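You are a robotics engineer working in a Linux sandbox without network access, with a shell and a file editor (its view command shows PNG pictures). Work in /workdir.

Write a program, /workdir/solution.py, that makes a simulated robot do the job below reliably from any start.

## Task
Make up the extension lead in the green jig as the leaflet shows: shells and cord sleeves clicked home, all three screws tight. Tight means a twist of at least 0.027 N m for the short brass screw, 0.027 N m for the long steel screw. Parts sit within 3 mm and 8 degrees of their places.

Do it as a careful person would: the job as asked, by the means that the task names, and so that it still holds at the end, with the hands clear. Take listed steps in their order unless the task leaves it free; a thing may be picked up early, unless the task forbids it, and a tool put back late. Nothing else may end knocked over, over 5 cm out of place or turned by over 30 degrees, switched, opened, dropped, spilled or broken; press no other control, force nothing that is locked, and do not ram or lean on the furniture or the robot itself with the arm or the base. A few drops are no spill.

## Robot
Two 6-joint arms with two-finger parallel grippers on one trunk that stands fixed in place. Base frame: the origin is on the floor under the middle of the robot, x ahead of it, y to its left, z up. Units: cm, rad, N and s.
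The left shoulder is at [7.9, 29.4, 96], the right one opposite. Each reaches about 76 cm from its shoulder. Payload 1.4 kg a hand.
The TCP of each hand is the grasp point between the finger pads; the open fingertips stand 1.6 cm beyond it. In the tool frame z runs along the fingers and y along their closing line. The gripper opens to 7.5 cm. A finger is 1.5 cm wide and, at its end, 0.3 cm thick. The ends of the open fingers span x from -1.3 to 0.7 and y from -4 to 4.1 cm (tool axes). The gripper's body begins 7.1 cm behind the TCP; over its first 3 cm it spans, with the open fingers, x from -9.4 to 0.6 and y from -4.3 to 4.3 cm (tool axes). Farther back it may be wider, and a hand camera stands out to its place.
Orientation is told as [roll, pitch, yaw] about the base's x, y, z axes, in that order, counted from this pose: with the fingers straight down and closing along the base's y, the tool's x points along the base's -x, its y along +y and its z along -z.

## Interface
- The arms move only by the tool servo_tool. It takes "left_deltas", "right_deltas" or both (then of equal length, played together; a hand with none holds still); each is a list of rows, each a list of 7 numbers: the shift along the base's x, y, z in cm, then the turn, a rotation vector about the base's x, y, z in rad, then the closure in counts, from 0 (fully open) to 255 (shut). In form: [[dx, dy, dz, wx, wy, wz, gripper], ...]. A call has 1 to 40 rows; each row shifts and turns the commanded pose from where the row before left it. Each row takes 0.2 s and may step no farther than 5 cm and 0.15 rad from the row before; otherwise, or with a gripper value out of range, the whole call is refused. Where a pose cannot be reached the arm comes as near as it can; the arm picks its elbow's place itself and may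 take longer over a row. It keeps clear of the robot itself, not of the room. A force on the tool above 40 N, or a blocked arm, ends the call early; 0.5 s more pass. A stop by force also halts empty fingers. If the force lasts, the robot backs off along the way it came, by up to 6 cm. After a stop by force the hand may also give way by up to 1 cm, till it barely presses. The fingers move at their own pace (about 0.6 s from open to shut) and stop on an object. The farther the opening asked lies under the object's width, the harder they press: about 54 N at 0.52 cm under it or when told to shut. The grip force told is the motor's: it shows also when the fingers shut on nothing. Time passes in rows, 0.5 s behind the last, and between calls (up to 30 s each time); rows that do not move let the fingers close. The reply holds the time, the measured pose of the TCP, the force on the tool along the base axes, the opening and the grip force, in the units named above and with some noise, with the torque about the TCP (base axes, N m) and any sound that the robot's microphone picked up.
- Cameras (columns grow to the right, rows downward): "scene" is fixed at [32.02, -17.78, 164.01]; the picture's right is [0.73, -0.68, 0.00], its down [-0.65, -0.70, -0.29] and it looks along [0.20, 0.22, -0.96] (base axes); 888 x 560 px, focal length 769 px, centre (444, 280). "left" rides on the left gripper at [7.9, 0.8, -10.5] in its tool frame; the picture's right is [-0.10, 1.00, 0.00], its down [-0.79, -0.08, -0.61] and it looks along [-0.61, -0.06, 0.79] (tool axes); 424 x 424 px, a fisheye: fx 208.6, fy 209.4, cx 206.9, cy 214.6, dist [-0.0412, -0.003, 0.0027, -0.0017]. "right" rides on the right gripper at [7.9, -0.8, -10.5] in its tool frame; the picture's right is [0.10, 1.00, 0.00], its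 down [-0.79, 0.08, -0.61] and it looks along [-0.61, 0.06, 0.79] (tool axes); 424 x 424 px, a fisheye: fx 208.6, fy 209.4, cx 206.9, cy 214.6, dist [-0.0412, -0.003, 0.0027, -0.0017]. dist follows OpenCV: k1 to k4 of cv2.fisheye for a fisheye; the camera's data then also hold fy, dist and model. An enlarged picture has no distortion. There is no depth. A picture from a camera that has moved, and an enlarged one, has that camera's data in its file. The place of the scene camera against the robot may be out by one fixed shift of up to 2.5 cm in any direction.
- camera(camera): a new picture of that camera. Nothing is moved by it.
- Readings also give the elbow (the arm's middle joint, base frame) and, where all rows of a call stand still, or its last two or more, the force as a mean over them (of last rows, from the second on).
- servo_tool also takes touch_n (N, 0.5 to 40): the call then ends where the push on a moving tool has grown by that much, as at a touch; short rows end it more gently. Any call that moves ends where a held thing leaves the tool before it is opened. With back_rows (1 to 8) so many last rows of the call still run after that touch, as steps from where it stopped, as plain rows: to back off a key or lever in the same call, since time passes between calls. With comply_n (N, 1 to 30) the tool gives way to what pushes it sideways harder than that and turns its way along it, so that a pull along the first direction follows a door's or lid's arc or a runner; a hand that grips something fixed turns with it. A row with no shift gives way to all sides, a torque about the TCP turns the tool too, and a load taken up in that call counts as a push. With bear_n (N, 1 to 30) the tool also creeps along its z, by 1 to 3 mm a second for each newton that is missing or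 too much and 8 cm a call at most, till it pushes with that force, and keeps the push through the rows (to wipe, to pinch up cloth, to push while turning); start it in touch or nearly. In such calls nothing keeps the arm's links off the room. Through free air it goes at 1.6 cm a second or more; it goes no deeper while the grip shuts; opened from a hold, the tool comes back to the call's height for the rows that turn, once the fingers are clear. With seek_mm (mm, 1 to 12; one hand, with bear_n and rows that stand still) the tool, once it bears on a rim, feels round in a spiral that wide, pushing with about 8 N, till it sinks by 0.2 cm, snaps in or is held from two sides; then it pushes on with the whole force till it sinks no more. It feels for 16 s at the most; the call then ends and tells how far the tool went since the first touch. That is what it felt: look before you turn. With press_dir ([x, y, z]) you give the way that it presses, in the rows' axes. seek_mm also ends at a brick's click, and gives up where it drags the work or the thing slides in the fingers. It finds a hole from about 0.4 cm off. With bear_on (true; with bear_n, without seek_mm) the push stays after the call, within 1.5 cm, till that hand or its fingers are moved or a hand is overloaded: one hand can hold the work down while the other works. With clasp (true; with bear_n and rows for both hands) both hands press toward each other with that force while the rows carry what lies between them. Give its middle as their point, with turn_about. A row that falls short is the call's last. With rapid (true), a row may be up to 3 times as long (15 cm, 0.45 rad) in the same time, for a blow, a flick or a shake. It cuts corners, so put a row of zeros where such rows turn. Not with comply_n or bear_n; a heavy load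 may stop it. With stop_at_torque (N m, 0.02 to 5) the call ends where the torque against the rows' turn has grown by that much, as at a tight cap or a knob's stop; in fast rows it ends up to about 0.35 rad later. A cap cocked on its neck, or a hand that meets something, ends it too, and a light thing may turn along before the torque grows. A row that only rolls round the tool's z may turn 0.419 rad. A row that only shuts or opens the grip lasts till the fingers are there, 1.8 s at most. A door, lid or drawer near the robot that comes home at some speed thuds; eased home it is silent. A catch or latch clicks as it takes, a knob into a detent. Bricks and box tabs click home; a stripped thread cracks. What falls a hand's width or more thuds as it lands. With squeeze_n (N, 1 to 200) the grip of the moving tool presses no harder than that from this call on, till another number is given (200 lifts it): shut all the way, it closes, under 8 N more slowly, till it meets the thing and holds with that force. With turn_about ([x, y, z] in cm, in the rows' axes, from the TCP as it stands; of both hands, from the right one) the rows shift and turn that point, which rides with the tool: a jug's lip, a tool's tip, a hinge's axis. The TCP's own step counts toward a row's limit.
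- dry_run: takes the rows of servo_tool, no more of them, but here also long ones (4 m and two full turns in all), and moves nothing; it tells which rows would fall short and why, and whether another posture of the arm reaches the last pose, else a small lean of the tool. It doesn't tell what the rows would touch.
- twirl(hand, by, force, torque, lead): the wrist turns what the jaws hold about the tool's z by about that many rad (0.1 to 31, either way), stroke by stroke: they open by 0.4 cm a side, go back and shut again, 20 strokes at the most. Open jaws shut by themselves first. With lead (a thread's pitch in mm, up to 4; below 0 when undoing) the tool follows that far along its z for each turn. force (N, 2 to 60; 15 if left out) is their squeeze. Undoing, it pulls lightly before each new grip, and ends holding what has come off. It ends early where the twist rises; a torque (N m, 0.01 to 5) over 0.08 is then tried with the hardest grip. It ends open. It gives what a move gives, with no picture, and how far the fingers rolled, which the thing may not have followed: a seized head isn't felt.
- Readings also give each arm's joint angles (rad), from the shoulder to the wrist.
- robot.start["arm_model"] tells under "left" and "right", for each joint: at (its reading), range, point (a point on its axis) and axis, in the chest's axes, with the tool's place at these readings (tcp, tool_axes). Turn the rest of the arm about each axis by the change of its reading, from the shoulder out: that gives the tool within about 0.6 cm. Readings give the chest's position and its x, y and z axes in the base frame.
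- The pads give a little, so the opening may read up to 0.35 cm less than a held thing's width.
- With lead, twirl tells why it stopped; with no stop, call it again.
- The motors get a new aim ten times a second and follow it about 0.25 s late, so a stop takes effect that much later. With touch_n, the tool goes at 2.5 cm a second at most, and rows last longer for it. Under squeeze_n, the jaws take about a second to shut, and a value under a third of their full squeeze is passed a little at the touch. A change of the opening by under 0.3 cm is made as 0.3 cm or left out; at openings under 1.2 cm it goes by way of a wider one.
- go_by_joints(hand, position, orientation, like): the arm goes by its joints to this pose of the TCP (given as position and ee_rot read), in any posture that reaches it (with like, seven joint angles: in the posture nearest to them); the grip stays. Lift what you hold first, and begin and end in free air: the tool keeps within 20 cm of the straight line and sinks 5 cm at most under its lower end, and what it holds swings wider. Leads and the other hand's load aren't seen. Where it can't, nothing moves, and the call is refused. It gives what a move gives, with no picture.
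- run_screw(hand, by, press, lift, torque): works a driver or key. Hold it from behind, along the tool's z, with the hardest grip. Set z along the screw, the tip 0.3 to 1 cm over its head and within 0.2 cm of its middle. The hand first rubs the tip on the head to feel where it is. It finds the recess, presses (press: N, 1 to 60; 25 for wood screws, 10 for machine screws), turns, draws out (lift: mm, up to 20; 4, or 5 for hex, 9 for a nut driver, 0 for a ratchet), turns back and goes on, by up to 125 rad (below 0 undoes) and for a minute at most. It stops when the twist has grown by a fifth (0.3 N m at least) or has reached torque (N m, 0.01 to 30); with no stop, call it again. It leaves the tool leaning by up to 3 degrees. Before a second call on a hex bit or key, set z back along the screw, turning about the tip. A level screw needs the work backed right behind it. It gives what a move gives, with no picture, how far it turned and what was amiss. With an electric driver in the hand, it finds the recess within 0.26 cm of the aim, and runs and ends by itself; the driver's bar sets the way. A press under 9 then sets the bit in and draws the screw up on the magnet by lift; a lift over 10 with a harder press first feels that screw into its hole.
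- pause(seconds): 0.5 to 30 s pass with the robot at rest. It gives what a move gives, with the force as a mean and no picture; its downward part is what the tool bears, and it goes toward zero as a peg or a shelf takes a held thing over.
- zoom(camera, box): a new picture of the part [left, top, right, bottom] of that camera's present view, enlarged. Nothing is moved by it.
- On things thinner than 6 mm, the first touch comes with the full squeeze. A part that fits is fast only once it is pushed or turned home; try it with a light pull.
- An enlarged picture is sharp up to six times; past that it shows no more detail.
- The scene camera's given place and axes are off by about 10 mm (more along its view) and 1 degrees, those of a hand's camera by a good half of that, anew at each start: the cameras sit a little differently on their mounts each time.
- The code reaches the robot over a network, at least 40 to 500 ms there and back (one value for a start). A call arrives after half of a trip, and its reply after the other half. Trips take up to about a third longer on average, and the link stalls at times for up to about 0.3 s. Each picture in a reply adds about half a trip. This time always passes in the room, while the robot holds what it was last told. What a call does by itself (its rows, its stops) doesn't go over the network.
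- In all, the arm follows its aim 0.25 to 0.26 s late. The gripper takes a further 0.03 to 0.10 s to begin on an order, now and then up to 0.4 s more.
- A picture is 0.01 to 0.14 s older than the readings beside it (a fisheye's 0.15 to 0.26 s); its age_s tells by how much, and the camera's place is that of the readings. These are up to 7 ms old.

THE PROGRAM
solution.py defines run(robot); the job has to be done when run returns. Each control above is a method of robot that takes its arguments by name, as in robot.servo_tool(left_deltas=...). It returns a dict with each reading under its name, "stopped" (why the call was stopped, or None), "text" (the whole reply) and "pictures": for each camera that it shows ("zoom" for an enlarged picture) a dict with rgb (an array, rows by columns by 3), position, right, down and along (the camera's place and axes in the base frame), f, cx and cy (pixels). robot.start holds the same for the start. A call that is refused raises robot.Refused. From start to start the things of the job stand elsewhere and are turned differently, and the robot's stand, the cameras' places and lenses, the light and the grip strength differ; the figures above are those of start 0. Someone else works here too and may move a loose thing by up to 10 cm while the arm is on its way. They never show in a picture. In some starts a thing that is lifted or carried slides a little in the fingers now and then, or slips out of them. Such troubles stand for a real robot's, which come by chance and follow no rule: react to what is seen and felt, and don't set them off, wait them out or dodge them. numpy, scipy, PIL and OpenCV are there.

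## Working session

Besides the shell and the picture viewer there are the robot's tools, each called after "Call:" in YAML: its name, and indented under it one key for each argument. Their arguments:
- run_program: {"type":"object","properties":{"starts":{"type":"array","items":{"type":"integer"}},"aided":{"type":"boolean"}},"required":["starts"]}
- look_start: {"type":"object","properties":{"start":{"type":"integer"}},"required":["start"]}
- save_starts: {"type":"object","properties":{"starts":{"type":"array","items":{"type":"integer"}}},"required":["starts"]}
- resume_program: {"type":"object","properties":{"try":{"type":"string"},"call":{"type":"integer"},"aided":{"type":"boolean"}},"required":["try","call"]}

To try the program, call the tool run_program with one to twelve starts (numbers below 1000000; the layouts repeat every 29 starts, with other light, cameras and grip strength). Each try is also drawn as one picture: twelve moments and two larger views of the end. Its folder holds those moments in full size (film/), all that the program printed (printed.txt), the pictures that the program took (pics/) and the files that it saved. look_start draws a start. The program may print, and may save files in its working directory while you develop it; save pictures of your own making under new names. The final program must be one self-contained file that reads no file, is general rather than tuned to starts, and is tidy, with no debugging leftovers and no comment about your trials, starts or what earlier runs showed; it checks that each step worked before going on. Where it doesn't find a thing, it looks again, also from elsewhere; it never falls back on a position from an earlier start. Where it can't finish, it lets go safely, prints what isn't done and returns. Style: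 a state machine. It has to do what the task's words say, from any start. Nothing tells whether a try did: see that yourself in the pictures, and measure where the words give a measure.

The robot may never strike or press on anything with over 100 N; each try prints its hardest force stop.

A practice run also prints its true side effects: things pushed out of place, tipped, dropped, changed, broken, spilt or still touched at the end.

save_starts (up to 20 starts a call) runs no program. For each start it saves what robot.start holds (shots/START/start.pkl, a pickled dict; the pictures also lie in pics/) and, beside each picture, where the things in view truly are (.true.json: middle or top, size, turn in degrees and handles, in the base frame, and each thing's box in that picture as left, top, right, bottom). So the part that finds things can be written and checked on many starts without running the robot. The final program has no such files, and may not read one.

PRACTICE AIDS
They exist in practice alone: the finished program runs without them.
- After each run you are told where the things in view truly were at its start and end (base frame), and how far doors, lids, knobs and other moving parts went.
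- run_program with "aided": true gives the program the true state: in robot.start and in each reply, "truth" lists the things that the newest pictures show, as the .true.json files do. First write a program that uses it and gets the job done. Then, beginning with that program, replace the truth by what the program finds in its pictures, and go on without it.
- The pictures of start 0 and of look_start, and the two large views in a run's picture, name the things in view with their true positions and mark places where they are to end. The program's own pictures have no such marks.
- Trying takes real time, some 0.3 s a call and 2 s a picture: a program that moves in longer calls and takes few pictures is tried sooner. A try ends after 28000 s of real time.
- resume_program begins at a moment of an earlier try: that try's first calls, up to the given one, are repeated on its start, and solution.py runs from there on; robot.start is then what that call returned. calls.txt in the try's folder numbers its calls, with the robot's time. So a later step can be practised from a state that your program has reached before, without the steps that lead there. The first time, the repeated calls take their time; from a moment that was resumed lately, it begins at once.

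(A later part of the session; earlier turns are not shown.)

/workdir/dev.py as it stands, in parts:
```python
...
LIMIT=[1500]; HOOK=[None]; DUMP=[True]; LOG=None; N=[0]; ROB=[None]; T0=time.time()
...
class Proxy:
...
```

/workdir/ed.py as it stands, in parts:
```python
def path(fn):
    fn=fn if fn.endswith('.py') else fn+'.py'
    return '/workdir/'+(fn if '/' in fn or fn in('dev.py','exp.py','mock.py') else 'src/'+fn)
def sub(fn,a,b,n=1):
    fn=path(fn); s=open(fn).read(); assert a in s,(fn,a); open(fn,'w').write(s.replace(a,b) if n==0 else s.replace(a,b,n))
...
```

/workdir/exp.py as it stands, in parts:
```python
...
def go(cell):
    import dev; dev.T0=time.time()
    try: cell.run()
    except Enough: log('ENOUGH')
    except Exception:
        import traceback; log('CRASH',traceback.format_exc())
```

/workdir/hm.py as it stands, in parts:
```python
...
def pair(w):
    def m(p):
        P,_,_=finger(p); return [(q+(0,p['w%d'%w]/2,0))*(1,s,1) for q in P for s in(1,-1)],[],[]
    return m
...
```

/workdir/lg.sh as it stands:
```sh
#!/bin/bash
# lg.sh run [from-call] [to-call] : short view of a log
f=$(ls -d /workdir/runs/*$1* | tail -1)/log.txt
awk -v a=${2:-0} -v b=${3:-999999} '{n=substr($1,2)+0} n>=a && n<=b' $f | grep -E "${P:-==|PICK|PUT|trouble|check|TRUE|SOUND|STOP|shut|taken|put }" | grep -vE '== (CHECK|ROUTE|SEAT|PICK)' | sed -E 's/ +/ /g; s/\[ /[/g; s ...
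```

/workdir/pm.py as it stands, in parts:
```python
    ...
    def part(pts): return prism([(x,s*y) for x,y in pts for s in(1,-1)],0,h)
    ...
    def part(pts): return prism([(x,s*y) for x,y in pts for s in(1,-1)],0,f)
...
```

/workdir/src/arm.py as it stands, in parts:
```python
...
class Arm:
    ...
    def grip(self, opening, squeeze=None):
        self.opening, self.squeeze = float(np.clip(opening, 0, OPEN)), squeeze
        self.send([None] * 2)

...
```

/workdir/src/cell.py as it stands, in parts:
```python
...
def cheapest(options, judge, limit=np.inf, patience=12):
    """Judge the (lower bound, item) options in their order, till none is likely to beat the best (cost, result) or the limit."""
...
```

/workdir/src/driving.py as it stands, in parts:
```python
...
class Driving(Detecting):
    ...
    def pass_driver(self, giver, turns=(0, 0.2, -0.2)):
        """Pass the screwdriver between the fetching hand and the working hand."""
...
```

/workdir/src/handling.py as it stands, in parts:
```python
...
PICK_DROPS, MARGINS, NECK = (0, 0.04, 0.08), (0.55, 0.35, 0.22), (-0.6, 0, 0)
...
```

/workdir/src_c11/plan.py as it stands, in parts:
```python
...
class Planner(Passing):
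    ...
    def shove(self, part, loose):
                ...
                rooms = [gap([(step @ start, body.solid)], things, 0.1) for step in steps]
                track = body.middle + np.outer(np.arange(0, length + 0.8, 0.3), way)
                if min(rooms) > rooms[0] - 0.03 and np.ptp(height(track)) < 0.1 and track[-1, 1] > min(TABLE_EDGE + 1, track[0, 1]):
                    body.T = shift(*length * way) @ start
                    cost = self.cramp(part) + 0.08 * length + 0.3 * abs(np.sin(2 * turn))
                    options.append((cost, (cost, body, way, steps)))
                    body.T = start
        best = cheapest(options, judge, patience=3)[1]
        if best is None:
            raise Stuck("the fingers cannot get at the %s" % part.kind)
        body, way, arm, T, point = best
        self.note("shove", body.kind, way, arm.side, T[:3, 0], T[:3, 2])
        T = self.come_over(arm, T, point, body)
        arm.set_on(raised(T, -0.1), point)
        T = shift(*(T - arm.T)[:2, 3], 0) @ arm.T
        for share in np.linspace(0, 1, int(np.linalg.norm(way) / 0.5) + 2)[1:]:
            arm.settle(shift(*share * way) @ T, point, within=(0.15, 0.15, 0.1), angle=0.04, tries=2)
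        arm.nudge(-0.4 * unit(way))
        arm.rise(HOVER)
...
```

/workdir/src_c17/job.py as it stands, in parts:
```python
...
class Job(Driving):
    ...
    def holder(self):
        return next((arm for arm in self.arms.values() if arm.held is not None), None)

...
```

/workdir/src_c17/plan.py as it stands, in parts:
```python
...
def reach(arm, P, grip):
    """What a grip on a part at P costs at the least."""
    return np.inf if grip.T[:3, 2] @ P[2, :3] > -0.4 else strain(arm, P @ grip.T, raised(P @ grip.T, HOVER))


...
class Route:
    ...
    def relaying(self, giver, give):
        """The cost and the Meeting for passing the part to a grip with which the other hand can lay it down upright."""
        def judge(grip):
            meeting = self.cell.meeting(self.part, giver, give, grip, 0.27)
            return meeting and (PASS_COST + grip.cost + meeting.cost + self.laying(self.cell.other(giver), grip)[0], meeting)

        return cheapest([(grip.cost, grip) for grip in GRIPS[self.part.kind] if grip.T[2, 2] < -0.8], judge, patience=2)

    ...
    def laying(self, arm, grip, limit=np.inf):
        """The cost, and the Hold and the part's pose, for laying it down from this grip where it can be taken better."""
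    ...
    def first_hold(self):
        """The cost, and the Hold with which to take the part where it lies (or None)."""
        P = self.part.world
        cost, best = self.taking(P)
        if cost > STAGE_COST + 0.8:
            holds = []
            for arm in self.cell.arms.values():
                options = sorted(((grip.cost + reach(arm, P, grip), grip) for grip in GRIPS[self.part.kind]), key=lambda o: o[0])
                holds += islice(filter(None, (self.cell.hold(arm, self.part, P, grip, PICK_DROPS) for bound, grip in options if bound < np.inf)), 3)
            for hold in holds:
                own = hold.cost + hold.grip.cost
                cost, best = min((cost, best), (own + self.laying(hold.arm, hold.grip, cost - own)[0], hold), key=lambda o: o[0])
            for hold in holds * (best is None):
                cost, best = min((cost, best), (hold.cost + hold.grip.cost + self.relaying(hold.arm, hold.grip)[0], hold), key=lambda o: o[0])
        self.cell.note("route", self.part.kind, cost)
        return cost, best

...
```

```bash
cd /workdir; cat > e9.py <<'EOF'
from ed import *
sub('plan.py','''            for hold in holds * (best is None):
                cost, best = min((cost, best), (hold.cost + hold.grip.cost + self.relaying(hold.arm, hold.grip)[0], hold), key=lambda o: o[0])
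''','''        if best is None:
            cost, best = cheapest([(grip.cost + reach(arm, P, grip), (arm, grip)) for arm, grip in self.pairs], roundabout, patience=4)
''')
sub('plan.py','''        """The cost, and the Hold with which to take the part where it lies (or None)."""
        P = self.part.world
''','''        """The cost, and the Hold with which to take the part where it lies (or None)."""
        def roundabout(pair):
            hold = self.cell.hold(pair[0], self.part, P, pair[1], PICK_DROPS)
            return hold and (hold.cost + hold.grip.cost + min(self.laying(*pair)[0], self.relaying(*pair)[0]), hold)

        P = self.part.world
''')
EOF
python3 e9.py; cat e8.py; cat full.sh; cat dev.py; cat src/driving.py
```

```text
from ed import sub
sub('cell.py','"screwdriver": shift(*DRIVER_STAND[:2], 0.0),','"screwdriver": shift(*DRIVER_STAND[:2] + (0, 0.12), 0.0),')
sub('driving.py','''        home, held = HOMES["screwdriver"], self.arms["left"].meant_grip
        hold = self.driver_hold(home, [Grip(S @ held.T, held.width, 3 * np''','''        home, arm = HOMES["screwdriver"], self.arms["left"]
        held = arm.meant_grip = arm.present_grip()
        hold = self.driver_hold(home, [Grip(S @ held.T, held.width, 1.5 * np''')
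sub('handling.py','''        def aim(height):
            return raised(onto.world @ seat, height) @ inv(part.T)
''','''        def aim(height):
            idle_spin = twist(arm.meant_grip.T @ part.T)[5] * (part.kind == "screwdriver")
            return raised(onto.world @ seat, height) @ pose(rz(idle_spin)) @ inv(part.T)
''')
sub('arm.py','''        idle = 0.0
        for _ in range(20 + int(-5 * self.miss(T, point)[0][2])):
            offset, turn = self.miss(T, point)
''','''        idle, lag = 0.0, self.lag
        for _ in range(20 + int(-5 * self.miss(T, point)[0][2])):
            offset, turn = self.miss(T, point)
            if np.linalg.norm((self.lag - lag)[:2]) > 2:
                raise Stuck("the %s hand is held up" % self.side)
''')
#!/bin/bash
# full.sh [extra python] : solution.py for whole runs with dev hooks
cat > /workdir/solution.py <<X
import sys; sys.path.insert(0,'/workdir')
from exp import *
def run(robot):
    DUMP[0]=False
    $1
    go(Job(Proxy(robot)))
X
"""development harness: logging, overlays, checkpoints"""
import os
os.environ['OMP_NUM_THREADS']='1'; os.environ['OPENBLAS_NUM_THREADS']='1'
import sys; sys.path.insert(0,'/workdir'); sys.path.insert(0,'/workdir/src')
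from dbg import *
from job import *
cv2.setNumThreads(1)
class Enough(BaseException): pass
LIMIT=[1500]; HOOK=[None]; DUMP=[True]; LOG=None; N=[0]; ROB=[None]; T0=time.time()
def log(*a):
    global LOG
    if LOG is None: LOG=open('log.txt','w'); os.makedirs('dbg',exist_ok=True)
    print('[%d %.0fs]'%(ROB[0].calls if ROB[0] else 0,ROB[0].t if ROB[0] else 0),*[(np.round(x,3) if isinstance(x,(float,np.floating,np.ndarray)) else x) for x in a],file=LOG,flush=True)
class Proxy:
    def __init__(s,r,calls=0): s.r=r; s.start=r.start; s.calls=calls; s.t=0; s.Refused=r.Refused; s.truth={}; s.see(r.start); ROB[0]=s
    def see(s,r):
        s.t=r.get('time_s',s.t)
        if r.get('truth'): s.last_truth=r['truth']
    def __getattr__(s,k):
        if k.startswith('__') or k in('r','last_truth'): raise AttributeError(k)
        def f(**a):
            r=getattr(s.r,k)(**a); s.calls+=1; s.see(r)
            if r.get('stopped'): log('STOPPED',r['stopped'])
            for l in r['text'].split('\n'):
                if 'sound' in l or 'heard' in l or 'click' in l or 'thud' in l or 'crack' in l: log('SOUND',l[:200])
            return r
        return f
def short(b): return getattr(b,'kind','f' if b.solid in FINGERS.values() else 'hand')
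def note(self,what,*a):
    if len(a)>=2 and isinstance(a[1],Fit):
        arm,fit=a[:2]; N[0]+=1
        seen=list(dict.fromkeys(r[0] for r in fit.tally)); L=fit.lengths
        log(what,'#%d'%N[0],arm.side[0],'/'.join('%.2f'%fit.share(None,v[0]) for v in fit.views),'u2=%.0f'%(fit.u@fit.u),' '.join('%s:%.2f/%d(%.0f)'%(short(b).replace(' shell','').replace(' ','_'),fit.share(b),L(b)[1],fit.evidence(b)) for b in seen if b in fit.free[:2] or short(b) in ('jig','f')),'|',' '.join(short(b)[0]+':'+','.join('%.2f'%v if k<3 else '%.1f'%v for k,v in enumerate(tw(inv(s)@b.T))) for s,b in list(zip(fit.start,fit.free))[:3] if not any(b is v[0].camera for v in fit.views) and np.abs(tw(inv(s)@b.T)).max()>0 or what=='camera'),*a[2:])
        if DUMP[0]:
            fr={}
            def frozen(b):
                if id(b) not in fr: fr[id(b)]=Body(b.world,b.solid); fr[id(b)].kind=short(b)
                return fr[id(b)]
            Pk(open('dbg/%04d.pkl'%N[0],'wb')).dump([(dict(rgb=sh.rgb,f=sh.f,cx=sh.c[0]+.5,cy=sh.c[1]+.5),sh.camera.world,[frozen(b) for b in seen_],[frozen(b) for b in scr if b.solid in SOLIDS.values() or b.solid in FINGERS.values()]) for sh,seen_,scr in fit.views])
        ims=[overlay(sh,seen,scr,label='#%d %s %.2f'%(N[0],what,fit.share())) for sh,seen,scr in fit.views]
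        Image.fromarray(np.hstack(ims)).save('dbg/%04d.jpg'%N[0],quality=92)
    elif what=='state':
        log('==',a[0],self.todo[0].kind if self.todo else '','real %.0f cpu %.0f'%(time.time()-T0,time.process_time()))
        if a[0] in ('NEXT','PRESS','CHECK','FETCH','TIGHTEN','STOW','RECOVER','FIND','PICK','ROUTE'):
            r,h,self.route,self.how=self.route,self.how,None,None; save(self,'%d'%ROB[0].calls,False); self.route,self.how=r,h
        if HOOK[0]: HOOK[0](self)
        if time.time()-T0>LIMIT[0] or a[0] in LIMIT[1:] or a[0]=='NEXT' and self.wanted in LIMIT[1:]: raise Enough
    elif what=='closeups':
        N[0]+=1; log('closeups #%d'%N[0]); r,h,self.route,self.how=self.route,self.how,None,None; Pk(open('dbg/cu%04d.pkl'%N[0],'wb')).dump(((self,*a),0)); self.route,self.how=r,h
    elif what!='travel':
        log(what,*a)
        if what=='trouble' and not isinstance(a[0],Stuck):
            import traceback; log('CRASH',''.join(traceback.format_exception(a[0]))[-900:])
        if what=='trouble' and 'is to be seen' in str(a[0]) or time.time()-T0>LIMIT[0]+400: raise Enough
Cell.note=note
def snap(cell,point,half=74,name=''):
    """scene camera zoom near a board point, for my own eyes"""
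    r=cell.robot; p=r.start['pictures'].get('scene') or getattr(cell,'scene',None) or r.camera(camera='scene')['pictures']['scene']; cell.scene=p
    d=apply(inv(cell.arms['right'].base),point)-p['position']; z=d@p['along']; u,v=p['f']*(d@p['right'])/z+p['cx'],p['f']*(d@p['down'])/z+p['cy']
    h=int(half*.63); u=int(np.clip(u,half,888-half)); v=int(np.clip(v,h,560-h)); N[0]+=1
    q=r.zoom(camera='scene',box=[u-half,v-h,u+half,v+h]); Image.fromarray(q['pictures']['zoom']['rgb']).save('dbg/%04d.jpg'%N[0],quality=92); log('snap #%d'%N[0],name); return q
def _getstate(s): d=dict(s.__dict__); d.pop('image'); return d
def _setstate(s,d): s.__dict__.update(d); s.image=cv2.GaussianBlur(s.rgb.astype(np.float32),(0,0),0.7)
Shot.__getstate__=_getstate; Shot.__setstate__=_setstate
class Pk(pickle.Pickler):
    def persistent_id(s,o):
        if isinstance(o,Proxy): return 'robot'
        if isinstance(o,Solid):
            for k,v in SOLIDS.items():
                if v is o: return 'S:'+k
            for k,v in FINGERS.items():
                if v is o: return 'F:%d'%k
def save(obj,name,say=True):
    say and log('CHECKPOINT',name); Pk(open('cp_%s.pkl'%name,'wb')).dump((obj,ROB[0].calls))
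def undump(fn):
    class U(pickle.Unpickler):
        def persistent_load(s,i): return SOLIDS[i[2:]] if i[0]=='S' else FINGERS[int(i[2:])]
    return [(Shot(p,Body(T),np.array([.08,.08])),seen,scr) for p,T,seen,scr in U(open(fn,'rb')).load()]
def load(robot,fn):
    px=Proxy(robot)
    class U(pickle.Unpickler):
        def find_class(s,m,n):
            if n=='Step':
                class Old:
                    def __new__(c,kind,*a): return next(t for t in LEAFLET if t.kind==kind)
                return Old
            return super().find_class(m,n)
        def persistent_load(s,i): return px if i=='robot' else SOLIDS[i[2:]] if i[0]=='S' else FINGERS[int(i[2:])]
    obj,px.calls=U(open(fn,'rb')).load(); return obj

TR=None
_send=Arm.send
def send(self,commands,**o):
    global TR
    if TR is None: TR=open('trace.txt','w')
    pt=(0,0,TIP_Z); c0,r0=apply(self.base@self.command,pt),apply(self.base@self.read,pt); q0=self.q; R0=self.read; C0=self.command
    try: res=_send(self,commands,**o)
    except Stuck as e: print(ROB[0].calls,self.side[0],'EXC',e,self.q.round(2),file=TR,flush=True); raise
    c1,r1=apply(self.base@self.command,pt),apply(self.base@self.read,pt); f=lambda v,n=2:' '.join('%*.*f'%(n+4,n,x) for x in v)
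    qc=inverse(self.side,self.command)
    print('%d %s n%-2d cmd %s | got %s | lag %s | F %s | qlag %s | at %s w%.2f'%(ROB[0].calls,self.side[0],len(commands),f(c1-c0),f(r1-r0),f(c1-r1),f(self.force,1),f(np.degrees(qc-self.q)),f(apply(self.T,pt)),self.width),o or '',res or '',file=TR,flush=True)
    return res
Arm.send=send
from detect import *

# ---------------------------------------------------------------- the screwdriver

SWING, PITCH, THREAD_TURNS, MOST_STROKES = 1.95, 0.05, 6, 40
BLADE_PRESS, SLIDE_PRESS, SLIDE_PUSH, FIRM_TWIST, JIG_DRAG = 4.0, 2.5, 3.5, 0.16, 5.0
EASY_ELBOW, EASY_LEAN, FAIR_LEAN, MOST_LEAN, MOST_DRAG = 0.8, 0.025, 0.065, 0.155, 4.5
SETTLING = 0.3  # the six-sided handle turns about this far between the fingers as it takes up the twist
SCREW_PLACES = np.array([(x, BLOCK_Y, 3.7) for x in BLOCK_SCREWS] + [(PLUG_X + PLUG_SCREW, PLUG_Y, 3.0)])
BLADE_GUESSES = np.radians([0, 0, 10, -10, -10, 10, 0, 0, 22, -22, -22, 22, 60, 60, -60, -60, 40, -40, -40, 40, 90, 90])


def slot_angle(shots, head, screens):
    """The direction on the board along which the pictures of a screw's head are most even."""
    x, y = np.mgrid[-0.2:0.2:27j, -0.2:0.2:27j].reshape(2, -1)
    disc = np.c_[x, y, 0 * x][np.hypot(x, y) < 0.2]
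    angles, scores = np.radians(np.arange(0, 180, 2)), np.zeros(90)
    for shot in shots:
        points = disc[shot.shows(head + disc, screens)]
        if len(points) > len(disc) / 3:
            grey, plane = shot.sample(shot.project(head + points)[None])[0].mean(1), points + UP
            grey = grey - plane @ np.linalg.lstsq(plane, grey, rcond=None)[0]
            for k, angle in enumerate(angles):
                lanes = np.round((points @ (-np.sin(angle), np.cos(angle), 0) + 0.21) / 0.03).astype(int)
                scores[k] += (np.bincount(lanes, grey) ** 2 / (np.bincount(lanes) + 2)).sum() / (grey @ grey + 4 * len(grey))
    return angles[np.argmax(sum(np.roll(scores, k) * (3 - abs(k)) for k in range(-2, 3)))]


class Driving(Detecting):
    def driver_hold(self, P, grips):
        """The left hand's Hold on the screwdriver standing at P, by the best of these grips; or None."""
        arm, things = self.arms["left"], [b for b in self.obstacles() if b.solid is not SOLIDS["screwdriver"]]

        def judge(item):
            cost, grip = item
            room = min(gap(arm.solids(T, 4.0), things, 1) for T in (P @ grip.T, backed(P @ grip.T, HOVER)))
            return room > 0.2 and (cost + 1 - room, Hold(arm, grip, P @ grip.T, 0.1, 4.0, cost))

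        costs = [grip.cost + strain(arm, P @ grip.T, raised(P @ grip.T, 6), backed(P @ grip.T, HOVER)) for grip in grips]
        return cheapest([(cost, (cost, grip)) for cost, grip in zip(costs, grips)], judge)[1]

    def fetch_driver(self, driver):
        """Take the screwdriver with the left hand, by the collar of its handle."""
        hold = self.driver_hold(driver.world, [Grip(S @ FETCHING_GRIP.T, FETCHING_GRIP.width, 2.0 * (k > 8)) for k, S in enumerate(spins(144))])
        if hold is None:
            raise Stuck("the fingers cannot get at the screwdriver")
        self.pick(driver, hold, 25, 6.0)

    def pass_driver(self, giver, turns=(0, 0.2, -0.2)):
        """Pass the screwdriver between the fetching hand and the working hand."""
        give, take = (FETCHING_GRIP, WORKING_GRIP) if giver.side == "left" else (WORKING_GRIP, FETCHING_GRIP)
        for turn in turns:
            grip = Grip(giver.meant_grip.T @ inv(give.T) @ pose(rz(np.pi + turn)) @ take.T, take.width)
            meeting = self.meeting(giver.held, giver, giver.present_grip(), grip, 0.2)
            if meeting is not None:
                return self.hand_over(giver, meeting, 200 if take is WORKING_GRIP else 25)
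        raise Stuck("the screwdriver cannot be passed as it is held")

    def stow_driver(self):
        """Stand the screwdriver, which the left hand holds, in its holder, turned as it was if it can be."""
        home, arm = HOMES["screwdriver"], self.arms["left"]
        held = arm.meant_grip = arm.present_grip()
        hold = self.driver_hold(home, [Grip(S @ held.T, held.width, 1.5 * np.linalg.norm(twist(S @ pose(rz(SETTLING))))) for S in spins(144)])
        if hold is None:
            raise Stuck("the screwdriver's holder is out of reach")
        self.put(hold, self.board, hold.T @ inv(held.T), DRIVER_STAND[2] + 0.25, tries=12)

    def toward_shoulder(self, point):
        return unit((apply(self.arms["right"].base, (6, -30, 0)) - point) * (1, 1, 0))

    def drag_jig(self, way):
        """Take the jig by two of its pins and slide it that way over the board."""
        def judge(pair):
            hold = self.hold(pair[0], self.jig, self.jig.world, pair[1], (0, 0.1, 0.2))
            return hold and (pair[1].cost + hold.cost + strain(pair[0], shift(*way) @ hold.T), hold)

        pairs = product(self.arms.values(), GRIPS["jig"])
        hold = cheapest([(grip.cost + reach(arm, self.jig.world, grip), (arm, grip)) for arm, grip in pairs], judge)[1]
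        if hold is None:
            raise Stuck("the fingers cannot get at the jig")
        arm, (eyes, _) = hold.arm, self.grasp(self.jig, hold, 200)
        start, led = arm.T, arm.give(JIG_DRAG * unit(way), (0, 0, TIP_Z))
        try:
            arm.lead(led, 5)
            for share in np.linspace(0, 1, int(np.linalg.norm(way)) + 2)[1:]:
                arm.settle(shift(*share * way) @ start, within=(0.25, 0.25, 0.5), angle=0.05, tries=2)
            arm.lead(-led, 5)
        finally:
            moved = (arm.T - start)[:3, 3] * (1, 1, 0)
            self.jig.T, self.dragged = shift(*moved) @ self.jig.T, self.dragged + moved
            self.jog_jig(0.3)
            arm.grip(hold.opening + 0.6)
        arm.rise(HOVER + 1)
        self.sight(eyes, self.jig, search=True)
        if np.linalg.norm(moved - way) > 1.5:
            raise Stuck("the jig does not slide")

    def drag_needed(self):
        """The shift of the jig that brings the screws' places within easy reach of the working arm; None if they are in reach."""
        points = apply(self.jig.world, SCREW_PLACES)
        ways = np.outer(np.arange(2.0, MOST_DRAG + 0.1 - np.linalg.norm(self.dragged), 0.25), self.toward_shoulder(self.jig.middle))
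        if len(ways) == 0 or all(self.lean_for(point) <= FAIR_LEAN for point in points):
            return None
        return next((way for way in ways if all(self.lean_for(point + way) <= EASY_LEAN for point in points)), ways[-1])

    def over_screw(self, point, lean):
        """The working hand's posture with the blade at the point, leaning toward the shoulder."""
        T = pose(rot(lean * np.cross(UP, self.toward_shoulder(point))), point) @ WORKING_GRIP.T
        return np.r_[self.arms["right"].joints_for(T)[:5], SWING]

    def lean_for(self, point):
        """The least lean at which the working arm is easy over the point; infinite if there is none."""
        return next((lean for lean in np.arange(0, 0.3, 0.01) if self.over_screw(point + UP, lean)[2] > EASY_ELBOW), np.inf)

    def blade_over(self, point, axis):
        """The working hand's pose with the blade at the point and the roll axis in that direction."""
        arm = self.arms["right"]
        return pose(rot(np.cross(arm.T[:3, 2], axis)), point) @ pose(None, -arm.held.world[:3, 3]) @ arm.T

    def hover_blade(self, eyes, screw, axis, roll):
        """Hold the blade over the screw at that roll and see it anew, for it creeps in the grip; tells the slot's angle."""
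        arm, head = self.arms["right"], screw.world[:3, 3]
        arm.roll(roll - arm.q[5], stop_at_torque=0.1)
        arm.settle(self.blade_over(head + 0.6 * UP, axis), arm.held.T[:3, 3], within=(0.15, 0.15, 0.2), angle=0.025)
        for spread, search in ((0.008, False), (0.025, True)):
            arm.held.doubt((0.01, 0.005, 0.02, 0.001, spread, 0), arm.T @ shift(-TCP_OFFSET, 0, -7))
            fit = self.sight(eyes, arm.held, 4, [screw.parent], head + 2 * UP, search)
            if fit.share(arm.held) > 0.5:
                break
        if np.hypot(*arm.held.T[:2, 3] + (TCP_OFFSET, 0)) > 1.0:
            raise Askew("the screwdriver sits askew in the grip")
        return slot_angle([view[0] for view in fit.views], screw.world[:3, 3], [arm.held] + arm.fingers)

    def land_blade(self, point, axis, press):
        """Set the blade on a point and bear on it; tells by how much the joints are led on."""
        arm = self.arms["right"]
        tip = arm.held.T[:3, 3]
        arm.settle(self.blade_over(point + 0.25 * UP, axis), tip, within=(0.06, 0.06, 0.15), angle=0.025, tries=5)
        arm.lower(self.blade_over(point - 0.08 * UP, axis), tip, 0.05, 0.2)
        led = arm.give(-press * UP, tip)
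        arm.lead(led, 4, 1)
        return led

    def slide_in(self, point, axis, way):
        """Set the blade beside the slot and slide it across, so that it drops in; tells by how much the joints are led on."""
        arm = self.arms["right"]
        led = self.land_blade(point - 0.14 * way, axis, SLIDE_PRESS)
        push, more = (arm.give(force, arm.held.T[:3, 3]) for force in (SLIDE_PUSH * way, -2 * UP))
        arm.lead(push, 12)
        arm.lead(more - push, 5)
        return led + more

    def stands_firm(self):
        """Turn on in short steps; tells whether the screw withstands a firm twist of the blade."""
        arm = self.arms["right"]
        felt = 0
        for _ in range(12):
            arm.roll(-0.013, rest=3)
            self.note("twist", arm.q[5], arm.torque[2])
            felt = felt + 1 if arm.torque[2] > FIRM_TWIST else 0
            if felt == 2:
                break
        arm.roll(0.035)
        return felt == 2

    def turn_screw(self, screw, led, angle, pace):
        """Turn the blade that bears on the screw, and lift it off; tells whether the screw stood firm."""
        arm, firm = self.arms["right"], False
        before = arm.q[5]
        stopped = angle > 0 and arm.roll(-min(angle, before + SWING), pace, stop_at_torque=0.1)
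        turns = screw.turns + (before - arm.q[5]) / (2 * np.pi)
        screw.T, screw.turns = raised(screw.T, PITCH * (min(screw.turns, THREAD_TURNS) - min(turns, THREAD_TURNS))), turns
        self.note("stroke", turns, arm.q[5], arm.held.world[:3, 3] - screw.world[:3, 3], arm.held.T[:2, 3] + (TCP_OFFSET, 0), arm.width)
        if stopped:
            arm.lead(led, 4, 1)
            firm = self.stands_firm()
        arm.lead(-led, 3, 0)
        arm.rise(0.8, arm.held.T[:3, 3])
        self.jog_jig(0.05)
        return firm

    def tighten(self, screw):
        """Run the screw down by the blade's friction, stroke by stroke; where it stays, find the slot and twist it tight."""
        arm, point = self.arms["right"], screw.world[:3, 3]
        q = self.over_screw(point + 1.2 * UP, min(self.lean_for(point), MOST_LEAN))
        if slack(q) < 0:
            raise Stuck("the %s is out of reach" % screw.kind)
        self.go(arm, arm.pose_at(q))
        sweep = [arm.pose_at(np.r_[q[:5], roll]) for roll in np.linspace(-SWING, SWING, 9)]
        eyes, axis = [self.other(arm)] * self.post_spotter(arm, point, sweep[-1], sweep=sweep) + [arm], sweep[-1][:3, 2]
        self.sight(eyes[::-1], arm.held, 8, [screw.parent], point + 4 * UP, search=True)
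        last, tries, roll = None, 0, SWING
        for _ in range(MOST_STROKES):
            slot = self.hover_blade(eyes, screw, axis, roll)
            stays, last = last is not None and abs(wrap(slot - last, np.pi)) < 0.35, slot
            self.note("slot", np.degrees(slot), stays)
            if stays and screw.turns > THREAD_TURNS - 1:
                blade = np.arctan2(*arm.held.world[1::-1, 0]) + BLADE_GUESSES[tries % len(BLADE_GUESSES)]
                roll, tries = 0.2 + wrap(arm.q[5] + slot - blade - 0.2, np.pi), tries + 1
                if abs(roll - arm.q[5]) > 0.5:
                    self.hover_blade(eyes, screw, axis, roll)
                else:
                    arm.roll(roll - arm.q[5])
                led = self.slide_in(screw.world[:3, 3], axis, rz(slot) @ (0, (-1) ** tries, 0))
                firm = self.turn_screw(screw, led, 0.7, 0.04)
            else:
                led, roll = self.land_blade(screw.world[:3, 3], axis, BLADE_PRESS), SWING
                centred = np.linalg.norm((arm.held.world - screw.world)[:2, 3]) < 0.25
                firm = self.turn_screw(screw, led, 2 * SWING * centred, 0.07 if stays or screw.turns > THREAD_TURNS - 1.5 else 0.14)
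            if firm and screw.turns > THREAD_TURNS - 1.5:
                return
        raise Stuck("the %s does not come tight" % screw.kind)
```

```bash
cd /workdir/runs_off; (time python3 ../t6.py 088_start104 400 'LIMIT[:]=[70,"FIND","rail"]') 2>&1 | tail -30
```

```text
[400 0s] route prong 7.907
[422 50s] step PASS 6.779 True
[422 50s] == PASS prong real 12 cpu 14
[448 99s] step LAY 3.656 True
[448 99s] == LAY prong real 15 cpu 18
[464 124s] route prong 1.603
[485 174s] step SEAT 0.753 True


real	0m26.875s
user	0m26.382s
sys	0m0.452s
```

```bash
cd /workdir; cat > solution.py <<'EOF'
import sys; sys.path.insert(0,'/workdir')
from exp import *
def run(robot):
    DUMP[0]=False
    cell=Job(Proxy(robot))
    if os.getcwd().endswith('start133'):
        LIMIT[:]=[1500,"rail"]
    else:
        LIMIT[:]=[1500]
        cell.unsurveyed=[]; cell.todo=[]; cell.stowed=False
        fetch=Job.on_fetch
        def on_fetch(s):
            r=fetch(s)
            if s.holder is not None and s.holder.side=='left': s.pass_driver(s.holder)
            return r
        Job.on_fetch=on_fetch
    go(cell)
EOF
cat exp.py | head -40; grep -n "def lag" -B2 -A6 src/arm.py; grep -n "DRIVER_STAND" src/*.py
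```

```text
from dev import *
TOP=Job
Grip.rough=False
def resume(robot,run,name):
    cell=load(robot,glob.glob('/workdir/runs/*'+run+'*')[-1]+'/cp_%s.pkl'%name)
    for k,v in dict(berth=BERTH,dragged=np.zeros(3),heard=cell.clicks,jammed=False,grip=None,failed=None,jig_home=None,stowed=True,false_leads=[],unregistered=[],unlearnt=[],unsurveyed=[],overview=[]).items(): cell.__dict__.setdefault(k,v)
    for a in cell.arms.values():
        if 'cast' not in a.__dict__: a.cast=a.wood-(0.16,0.32)
    if not isinstance(getattr(cell,'last_seen',0),dict): cell.last_seen={}
    for p in cell.parts: p.__dict__.setdefault('turns',0.); p.__dict__.setdefault('snaps',0)
    if cell.todo: cell.todo=list(LEAFLET[-len(cell.todo):])
    if getattr(cell,'part',None) is not None and cell.todo and cell.state.name=='ROUTE': cell.route=Route(cell,cell.part,cell.goal())
    return cell
def truth(name):
    t=getattr(ROB[0],'last_truth',[]); t=t if isinstance(t,list) else t.get('things',[])
    return [x for x in t if name in x.get('name','')]
def views(cell,arm,point,radius,n=3,dist=15,free=(),rays=None):
    rays=rays or []; point=np.array(point,float)
    for k in range(n):
        c,T=cell.vantage(arm,point,dist,rays)
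        if T is None: break
        cell.go(arm,T); rays.append(unit(point-arm.camera.world[:3,3])); cell.look(arm,point,radius,free)
        for b in free: log(short(b),tw(b.T),np.sqrt(np.diag(b.cov)))
def gdesc(h): 
    T=h.T; return '%s tilt=%s x=%s open=%.2f cost=%.2f gT=%s w=%.2f drop=%.2f'%(h.arm.side,np.degrees(np.arcsin(T[2,:2])).round(0),T[:2,0].round(1),h.opening,h.cost,h.grip.T[:3,3].round(2),h.grip.width,h.drop)
_pick,_put=Handling.pick,Handling.put
def pick(s,part,hold,*a,**k): log('PICK',gdesc(hold),tw(part.world)); return _pick(s,part,hold,*a,**k)
def put(s,hold,onto,seat,*a,**k): log('PUT',gdesc(hold),tw(seat)); return _put(s,hold,onto,seat,*a,**k)
Handling.pick,Handling.put=pick,put
def truelog(cell):
    if cell.state.name in('CHECK','NEXT') and (cell.part is not None) and cell.part.kind!='screwdriver':
        J=truth('board'); 
        if not J: return
        Jx,Jy=J[0]['centre'][0],J[0]['centre'][1]+3; key=cell.part.kind.split(); key=key[0]+' cord' if 'sleeve' in key else cell.part.kind
        o=[np.array([-(t['centre'][1]-Jy),t['centre'][0]-Jx,t['centre'][2]-73,(t.get('yaw',0)+270)%360-180,t.get('tilt',0)]) for t in truth(key) if 'centre' in t]
        if o: log('TRUE',min(o,key=lambda v:np.linalg.norm(v[:3]-cell.part.middle)),'est',cell.part.middle.round(2))
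HOOK[0]=truelog
def go(cell):
    import dev; dev.T0=time.time()
    try: cell.run()
85-
86-    @property
87:    def lag(self):
88-        """How far the command lies from the reading (board axes)."""
89-        return self.base[:3, :3] @ (self.command - self.read)[:3, 3]
90-
91-    @property
92-    def emptied(self):
93-        return self.held is not None and self.opening == 0 and self.width < 0.6 * self.shut_width + 0.02
src/cell.py:8:    "white sleeve": shift(14.8, 3.2, 1.05), "screwdriver": shift(*DRIVER_STAND[:2] + (0, 0.12), 0.0),
src/driving.py:66:        self.put(hold, self.board, hold.T @ inv(held.T), DRIVER_STAND[2] + 0.25, tries=12)
src/parts.py:28:DRIVER_STAND = np.array([-28.8, 6.3, 4.25])
src/parts.py:44:              lathe([(-0.05, 1.4), (DRIVER_STAND[2], 1.4)], *DRIVER_STAND[:2], 24),
src/parts.py:134:    "board": Solid(board_pieces(), 0.12, [ring(-28.8, y, 0.9, 0.19, 12) for y in (-1.0, -4.5, -8.0)] + [ring(*DRIVER_STAND, 0.41, 16)]),
```

Call:
run_program:
  starts: [133,157,134,135,136]

```text
start 133: the program ran to its end; ended at 2064 s after 958 calls; force stops 0; side effects: none; picture: runs/089_start133/film.png
truly, at the start (base frame, cm): brass prong middle [45.1, 6.4, 73.3], turned 176.0 degrees; brass contact rail middle [45.0, 19.2, 73.5], turned -44.0 degrees; brass prong middle [42.1, 11.1, 72.2], turned 80.0 degrees; brass contact rail middle [50.0, 33.9, 72.5], turned 101.0 degrees; white lower shell middle [60.8, 9.5, 74.0], turned -90.0 degrees; cream lower shell middle [61.0, 18.5, 74.0], turned -90.0 degrees; white upper shell middle [54.6, 9.5, 74.0], turned -90.0 degrees; cream upper shell middle [54.3, 18.5, 73.6], turned -90.0 degrees; white cord sleeve middle [57.0, -16.1, 74.0], turned -90.0 degrees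; black cord sleeve middle [51.2, -16.6, 74.0], turned -90.0 degrees; long steel screw middle [44.0, 24.2, 73.2], turned -19.0 degrees; long steel screw middle [49.9, 24.5, 73.2], turned 50.0 degrees; green jig middle [53.8, -2.0, 74.4], turned -90.0 degrees; yellow flat screwdriver middle [60.1, 26.8, 79.7], turned -90.0 degrees; lead work board middle [53.8, -5.0, 74.6], turned -90.0 degrees; short grey cord middle [53.8, -29.6, 73.3]
truly, at the end (base frame, cm): brass prong middle [52.6, -4.2, 75.0], turned -92.0 degrees; brass contact rail middle [45.0, 19.2, 73.5], turned -43.0 degrees; brass prong middle [52.5, 1.1, 74.6], turned -43.0 degrees; brass contact rail middle [50.0, 33.9, 72.5], turned 101.0 degrees; white lower shell middle [53.4, -6.4, 74.8], turned -91.0 degrees; cream lower shell middle [47.7, -4.1, 74.9], turned -91.0 degrees; white upper shell middle [54.6, 9.5, 74.0], turned -90.0 degrees; cream upper shell middle [54.3, 18.5, 73.6], turned -90.0 degrees; white cord sleeve middle [57.0, -16.1, 74.0], turned -90.0 degrees; black cord sleeve middle [51.2, -16.6, 74.0], turned -90.0 degrees; long steel screw middle [44.0, 24.1, 73.2], turned -90.0 degrees; long steel screw middle [50.0, 24.4, 73.2], turned -21.0 degrees; yellow flat screwdriver middle [60.1, 26.8, 79.7], turned -90.0 degrees; short grey cord middle [53.8, -29.6, 73.3]; green jig middle [50.3, -4.2, 74.4], turned -91.0 degrees; lead work board middle [53.8, -5.0, 74.6], turned -90.0 degrees
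Not done (the fingers cannot get at the prong): prong not fitted, rail not fitted, rail not fitted, black sleeve not fitted, white sleeve not fitted, cream upper shell not fitted, white upper shell not fitted, steel screw not fitted, steel screw not fitted, brass screw not fitted, jig not put back.

start 157: the program ran to its end; ended at 314 s after 166 calls; force stops 0; side effects: none; picture: runs/089_start157/film.png
truly, at the start (base frame, cm): brass prong middle [42.6, -3.2, 72.3], turned 98.0 degrees; brass contact rail middle [46.0, 14.5, 73.5], turned -176.0 degrees; brass prong middle [46.3, -0.5, 73.8], turned 112.0 degrees; brass contact rail middle [47.1, 26.1, 72.5], turned 115.0 degrees; white lower shell middle [60.8, -0.5, 74.0], turned -90.0 degrees; cream lower shell middle [61.0, 8.5, 74.0], turned -90.0 degrees; white upper shell middle [54.6, -0.5, 74.0], turned -90.0 degrees; cream upper shell middle [54.3, 8.5, 73.6], turned -90.0 degrees; white cord sleeve middle [57.0, -26.1, 74.0], turned -90.0 degrees; black cord sleeve middle [51.2, -26.6, 74.0], turned -90.0 degrees; yellow flat screwdriver middle [60.1, 16.8, 79.7], turned -90.0 degrees; green jig middle [53.8, -12.0, 74.4], turned -90.0 degrees; lead work board middle [53.8, -15.0, 74.6], turned -90.0 degrees; orange tester screwdriver middle [68.0, 20.1, 72.6], turned -12.0 degrees; white plug middle [72.2, 17.9, 74.0], turned 161.0 degrees; three-way socket block middle [68.6, 32.4, 73.0], turned -171.0 degrees
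truly, at the end (base frame, cm): brass prong middle [42.6, -3.2, 72.3], turned 98.0 degrees; brass contact rail middle [46.0, 14.5, 73.5], turned -176.0 degrees; brass prong middle [46.3, -0.5, 73.8], turned 113.0 degrees; brass contact rail middle [47.1, 26.1, 72.5], turned 115.0 degrees; white lower shell middle [60.8, -0.5, 74.0], turned -90.0 degrees; cream lower shell middle [61.0, 8.5, 74.0], turned -90.0 degrees; white upper shell middle [54.6, -0.5, 74.0], turned -90.0 degrees; cream upper shell middle [54.3, 8.5, 73.6], turned -90.0 degrees; white cord sleeve middle [57.0, -26.1, 74.0], turned -90.0 degrees; black cord sleeve middle [51.2, -26.6, 74.0], turned -90.0 degrees; short brass screw middle [57.2, 16.0, 73.2], turned 137.0 degrees; long steel screw middle [53.8, 22.1, 72.2], turned 135.0 degrees; long steel screw middle [57.6, 29.3, 72.2], turned 101.0 degrees; short grey cord middle [53.8, -39.6, 73.3]; yellow flat screwdriver middle [60.4, 16.8, 79.7], turned -105.0 degrees; lead work board middle [53.8, -15.0, 74.6], turned -90.0 degrees
The extension lead is made up.

start 134: the program ran to its end; ended at 320 s after 155 calls; force stops 0; side effects: none; picture: runs/089_start134/film.png
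truly, at the start (base frame, cm): brass prong middle [44.6, 3.2, 73.3], turned 165.0 degrees; brass contact rail middle [45.4, 26.4, 72.5], turned 180.0 degrees; brass prong middle [40.6, 1.0, 74.2], turned -137.0 degrees; brass contact rail middle [40.3, 8.5, 74.3], turned -90.0 degrees; white lower shell middle [55.8, -0.5, 74.0], turned -90.0 degrees; cream lower shell middle [56.0, 8.5, 74.0], turned -90.0 degrees; white upper shell middle [49.6, -0.5, 74.0], turned -90.0 degrees; cream upper shell middle [49.3, 8.5, 73.6], turned -90.0 degrees; white cord sleeve middle [52.0, -26.1, 74.0], turned -90.0 degrees; black cord sleeve middle [46.2, -26.6, 74.0], turned -90.0 degrees; short brass screw middle [44.6, 11.8, 73.2], turned 7.0 degrees; long steel screw middle [41.4, 13.8, 73.2], turned -98.0 degrees; long steel screw middle [43.1, 17.4, 73.2], turned -68.0 degrees; yellow flat screwdriver middle [55.1, 16.8, 79.7], turned -90.0 degrees; green jig middle [48.8, -12.0, 74.4], turned -90.0 degrees; lead work board middle [48.8, -15.0, 74.6], turned -90.0 degrees
truly, at the end (base frame, cm): brass prong middle [44.6, 3.2, 73.3], turned 165.0 degrees; brass contact rail middle [45.4, 26.4, 72.5], turned 180.0 degrees; brass prong middle [40.6, 1.0, 74.2], turned -137.0 degrees; brass contact rail middle [40.3, 8.5, 74.3], turned -90.0 degrees; white lower shell middle [55.8, -0.5, 74.0], turned -90.0 degrees; cream lower shell middle [56.0, 8.5, 74.0], turned -90.0 degrees; white upper shell middle [49.6, -0.5, 74.0], turned -90.0 degrees; cream upper shell middle [49.3, 8.5, 73.6], turned -90.0 degrees; white cord sleeve middle [52.0, -26.1, 74.0], turned -90.0 degrees; black cord sleeve middle [46.2, -26.6, 74.0], turned -90.0 degrees; long steel screw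 middle [41.4, 13.8, 73.2], turned -98.0 degrees; yellow flat screwdriver middle [55.4, 16.7, 79.7], turned -112.0 degrees; short grey cord middle [48.8, -39.6, 73.3]; lead work board middle [48.8, -15.0, 74.6], turned -90.0 degrees; green jig middle [48.8, -12.0, 74.4], turned -90.0 degrees; extension cord middle [43.2, 48.2, 67.3]
The extension lead is made up.

start 135: the program ran to its end; ended at 334 s after 162 calls; force stops 0; side effects: none; picture: runs/089_start135/film.png
truly, at the start (base frame, cm): brass prong middle [45.2, 3.4, 73.3], turned 50.0 degrees; brass contact rail middle [50.9, 22.0, 72.2], turned 0.0 degrees; brass prong middle [38.5, -4.5, 73.3], turned -93.0 degrees; brass contact rail middle [42.0, 6.7, 73.5], turned -100.0 degrees; white lower shell middle [55.8, -0.5, 74.0], turned -90.0 degrees; cream lower shell middle [56.0, 8.5, 74.0], turned -90.0 degrees; white upper shell middle [49.6, -0.5, 74.0], turned -90.0 degrees; cream upper shell middle [49.3, 8.5, 73.6], turned -90.0 degrees; white cord sleeve middle [52.0, -26.1, 74.0], turned -90.0 degrees; black cord sleeve middle [46.2, -26.6, 74.0], turned -90.0 degrees; short brass screw middle [45.0, 8.3, 73.2], turned -144.0 degrees; long steel screw middle [52.4, 39.2, 72.2], turned -73.0 degrees; long steel screw middle [40.8, 25.8, 72.2], turned 131.0 degrees; green jig middle [48.8, -12.0, 74.4], turned -90.0 degrees; lead work board middle [48.8, -15.0, 74.6], turned -90.0 degrees; pliers handle middle [54.7, 59.4, 81.0], turned to 0.0 degrees (shut 0.0, open 36.0)
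truly, at the end (base frame, cm): brass prong middle [45.2, 3.4, 73.3], turned 50.0 degrees; brass contact rail middle [50.9, 22.0, 72.2], turned 0.0 degrees; brass prong middle [38.5, -4.5, 73.3], turned -93.0 degrees; brass contact rail middle [42.0, 6.7, 73.5], turned -100.0 degrees; white lower shell middle [55.8, -0.5, 74.0], turned -90.0 degrees; cream lower shell middle [56.0, 8.5, 74.0], turned -90.0 degrees; white upper shell middle [49.6, -0.5, 74.0], turned -90.0 degrees; cream upper shell middle [49.3, 8.5, 73.6], turned -90.0 degrees; white cord sleeve middle [52.0, -26.1, 74.0], turned -90.0 degrees; black cord sleeve middle [46.2, -26.6, 74.0], turned -90.0 degrees; long steel screw middle [52.4, 39.2, 72.2], turned -73.0 degrees; long steel screw middle [40.8, 25.8, 72.2], turned 131.0 degrees; yellow flat screwdriver middle [55.1, 16.8, 79.7], turned -103.0 degrees; short grey cord middle [48.8, -39.6, 73.3]; lead work board middle [48.8, -15.0, 74.6], turned -90.0 degrees; green jig middle [48.8, -12.0, 74.4], turned -90.0 degrees
truly, parts that move: pliers handle turns from 0 (shut) to 36 (open) degrees: 0 at the start, 0 to 0 on the way, 0 at the end
The extension lead is made up.

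start 136: the program ran to its end; ended at 309 s after 169 calls; force stops 0; side effects: none; picture: runs/089_start136/film.png
truly, at the start (base frame, cm): brass prong middle [50.6, 10.4, 73.3], turned 127.0 degrees; brass contact rail middle [50.6, 20.6, 73.5], turned 108.0 degrees; brass prong middle [45.8, 9.5, 74.2], turned -90.0 degrees; brass contact rail middle [43.8, 17.3, 73.5], turned -109.0 degrees; white lower shell middle [60.8, 9.5, 74.0], turned -90.0 degrees; cream lower shell middle [61.0, 18.5, 74.0], turned -90.0 degrees; white upper shell middle [54.6, 9.5, 74.0], turned -90.0 degrees; cream upper shell middle [49.3, 33.9, 73.1], turned -147.0 degrees; white cord sleeve middle [57.0, -16.1, 74.0], turned -90.0 degrees; black cord sleeve middle [51.2, -16.6, 74.0], turned -90.0 degrees; short brass screw middle [57.3, 34.4, 72.2], turned 111.0 degrees; long steel screw middle [47.3, 23.9, 73.2], turned 92.0 degrees; long steel screw middle [47.3, 19.6, 73.2], turned 124.0 degrees; yellow flat screwdriver middle [60.1, 26.8, 79.7], turned -90.0 degrees; green jig middle [53.8, -2.0, 74.4], turned -90.0 degrees; lead work board middle [53.8, -5.0, 74.6], turned -90.0 degrees
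truly, at the end (base frame, cm): brass prong middle [50.6, 10.4, 73.3], turned 127.0 degrees; brass contact rail middle [50.6, 20.6, 73.5], turned 108.0 degrees; brass prong middle [45.8, 9.5, 74.2], turned -90.0 degrees; brass contact rail middle [43.8, 17.3, 73.5], turned -109.0 degrees; white lower shell middle [60.8, 9.5, 74.0], turned -90.0 degrees; cream lower shell middle [61.0, 18.5, 74.0], turned -90.0 degrees; white upper shell middle [54.6, 9.5, 74.0], turned -90.0 degrees; cream upper shell middle [49.3, 33.9, 73.1], turned -147.0 degrees; white cord sleeve middle [57.0, -16.1, 74.0], turned -90.0 degrees; black cord sleeve middle [51.2, -16.6, 74.0], turned -90.0 degrees; short brass screw middle [57.3, 34.4, 72.2], turned 111.0 degrees; long steel screw middle [47.3, 23.9, 73.2], turned 20.0 degrees; long steel screw middle [47.2, 19.5, 73.2], turned -164.0 degrees; yellow flat screwdriver middle [60.4, 26.7, 79.7], turned -101.0 degrees; short grey cord middle [53.8, -29.6, 73.3]; lead work board middle [53.8, -5.0, 74.6], turned -90.0 degrees
The extension lead is made up.
```

```bash
cd /workdir; for s in 157 134 135 136; do echo -- $s; grep -E "put|trouble|seat" runs/089_start$s/log.txt | cut -c1-150; done; P="==|route|step|trouble|shove|drag|PUT|PICK|proud|check|taken|shut" ./lg.sh 089_start133 330 960 | cut -c1-190 | head -120
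```

```text
-- 157
[159 297s] put (array([-0.061,  0.02 , -0.145]), array([-0.003,  0.003,  0.   ])) [ 0.4   -0.82   1.085]
[163 300s] seat screwdriver [-0.025  0.071  0.075 -0.013  0.002  0.015]
-- 134
[148 301s] put (array([ 0.004, -0.02 , -0.129]), array([-0.002,  0.   , -0.001])) [-0.303 -1.201  0.082]
[152 304s] seat screwdriver [ 0.016  0.028  0.067 -0.02  -0.005 -0.012]
-- 135
[155 315s] put (array([ 0.013, -0.009,  0.06 ]), array([ 0.003,  0.   , -0.001])) [-1.193 -0.094 -0.91 ]
[159 319s] seat screwdriver [-0.12   0.09   0.065  0.029  0.01   0.031]
-- 136
[162 290s] put (array([-0.035,  0.055, -0.014]), array([0.003, 0.   , 0.001])) [ 1.988 -3.414  0.975]
[166 294s] seat screwdriver [ 0.009  0.03   0.079 -0.02  -0.001  0.004]
[345] check white lower shell [-0.023 0.011 0.167 0.002 0.003 -0.005] 0.175
[345] == PRESS white lower shell real 424 cpu 137
[369] == NEXT prong real 444 cpu 138
[369] route prong 1.622
[369] route prong 6.67
[369] PICK right tilt=[-24. -1.] x=[-0.1 -0.9] open=1.50 cost=0.24 gT=[0.06 0. 1.64] w=0.40 drop=0.00 [-8.46 -8.72 0.28 -6.96 -8.59 -94.04]
[399] shut [-0.012 -0.023 0.035 -0.003 -0.004 0.001] 0.29 0.4 17.4
[407] step SEAT 0.077 False
[407] PUT right tilt=[-32. -11.] x=[0.8 0.1] open=1.50 cost=0.04 gT=[-0.07 -0.22 1.47] w=0.40 drop=0.00 [-2.25 -0.95 0.55 0. 0. 0. ]
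[425] proud 0.014 [0.014 0.025 0.007 0.022 -0.003 0.001]
[429] check prong [0.018 0.047 0.014 0.019 -0.004 -0.01 ] 0.022
[429] == NEXT prong real 514 cpu 163
[429] route prong 7.406
[429] PICK left tilt=[1. 1.] x=[-1. 0.2] open=1.10 cost=0.21 gT=[-0.85 -1.46 0.15] w=0.40 drop=0.00 [-13.05 -11.72 -0.71 -9.94 -122.77 121.05]
[454] shut [0.054 -0.006 0.106 0.002 0.004 -0.003] 0.29 0.4 11.1
[462] step PASS 6.182 True
[462] == PASS prong real 573 cpu 197
[482] taken [-0.032 0.018 -0.021 0.003 0.001 0.001] 0.45 0.5 16.8
[491] step LAY 3.231 True
[491] == LAY prong real 621 cpu 216
[491] PUT right tilt=[25. 0.] x=[-0.9 0. ] open=1.60 cost=0.23 gT=[1.59 0. 1.41] w=0.50 drop=0.00 [-2.5 0. 1.79 0. -9.17 0. ]
[516] route prong inf
[516] == FREE prong real 649 cpu 225
[516] PICK left tilt=[-36. -0.] x=[-0.8 -0.1] open=1.49 cost=0.35 gT=[-0.28 -0.83 1.4 ] w=0.39 drop=0.08 [-2.52 0.42 1.5 -33.52 -8. 6.07]
[534] trouble the prong lies out of reach
[534] == RECOVER prong real 672 cpu 234
[549] route prong inf
[549] == FREE prong real 692 cpu 244
[549] PICK left tilt=[-36. 0.] x=[-0.8 -0.1] open=1.49 cost=0.41 gT=[-0.42 -1.5 0.19] w=0.39 drop=0.14 [-2.6 0.37 1.58 -88.11 -9.18 6.94]
[576] shut [-0.068 0.025 0.02 -0. -0.002 -0.001] 0.29 0.394 21.3
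[606] route prong inf
[606] == FREE prong real 748 cpu 263
[606] PICK left tilt=[-24. -0.] x=[-0.6 -0.7] open=1.81 cost=0.27 gT=[0.16 -1.53 0.02] w=0.71 drop=0.04 [-2.04 -1.53 1.7 -83.67 -36.4 36.8 ]
[629] shut [-0.053 0.001 0.034 0. -0.001 -0.005] 0.61 0.706 27.5
[658] route prong inf
[658] == FREE prong real 801 cpu 281
[658] PICK left tilt=[-24. -0.] x=[-0.6 -0.7] open=1.87 cost=0.41 gT=[0.14 -1.48 -0.3 ] w=0.77 drop=0.14 [-3.13 -1.08 1.63 -94.82 -41.94 32.94]
[680] shut [-0.047 0.053 -0.135 -0. 0.003 -0.001] 0.64 0.77 37.7
[707] route prong inf
[707] == FREE prong real 860 cpu 303
[707] PICK left tilt=[-24. -0.] x=[-0.6 -0.7] open=1.48 cost=0.36 gT=[-0.18 -1.54 -0.07] w=0.38 drop=0.14 [-3.4 -1.5 1.62 -91.44 -40.82 34.21]
[729] shut [-0.062 -0.023 -0.056 -0.002 -0.001 0.002] 0.64 0.378 16.5
[757] route prong inf
[757] == FREE prong real 914 cpu 322
[757] PICK left tilt=[-24. 0.] x=[-0.6 -0.6] open=1.86 cost=0.40 gT=[0.16 -1.5 -0.22] w=0.76 drop=0.14 [-3.32 -1.16 1.62 -92.57 -39.12 32.15]
[783] shut [-0.087 -0.035 -0.079 -0.001 -0.003 0.003] 0.61 0.755 25.6
[811] route prong inf
[811] == FREE prong real 974 cpu 345
[811] PICK left tilt=[-24. 0.] x=[-0.6 -0.6] open=1.48 cost=0.24 gT=[-0.18 -1.54 -0.08] w=0.38 drop=0.04 [-3.04 -1.15 1.69 -92.57 -39.3 32.37]
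[830] shut [-0.101 0.079 -0.073 -0.004 -0. 0. ] 0.61 0.376 29.0
[859] route prong inf
[859] == FREE prong real 1029 cpu 366
[859] PICK left tilt=[-36. -0.] x=[-0.6 -0.6] open=1.47 cost=0.15 gT=[-0.81 -1.47 -0.13] w=0.37 drop=0.08 [-3.14 -1.08 1.66 -94.29 -40.49 32.11]
[881] shut [-0.176 0.019 -0.111 -0.001 -0.003 -0.002] 0.29 0.371 12.8
[908] route prong inf
[908] == FREE prong real 1086 cpu 388
[908] PICK left tilt=[-24. 0.] x=[-0.6 -0.7] open=1.80 cost=0.27 gT=[0.16 -1.53 0.01] w=0.70 drop=0.04 [-2.11 -1.66 1.67 -84.25 -35.63 35.77]
[930] shut [-0.02 -0.027 0.002 0.001 -0.003 -0.002] 0.61 0.704 35.0
[957] route prong inf
[957] == FREE prong real 1141 cpu 406
[957] trouble the fingers cannot get at the prong
[957] == FINISH prong real 1141 cpu 406
```

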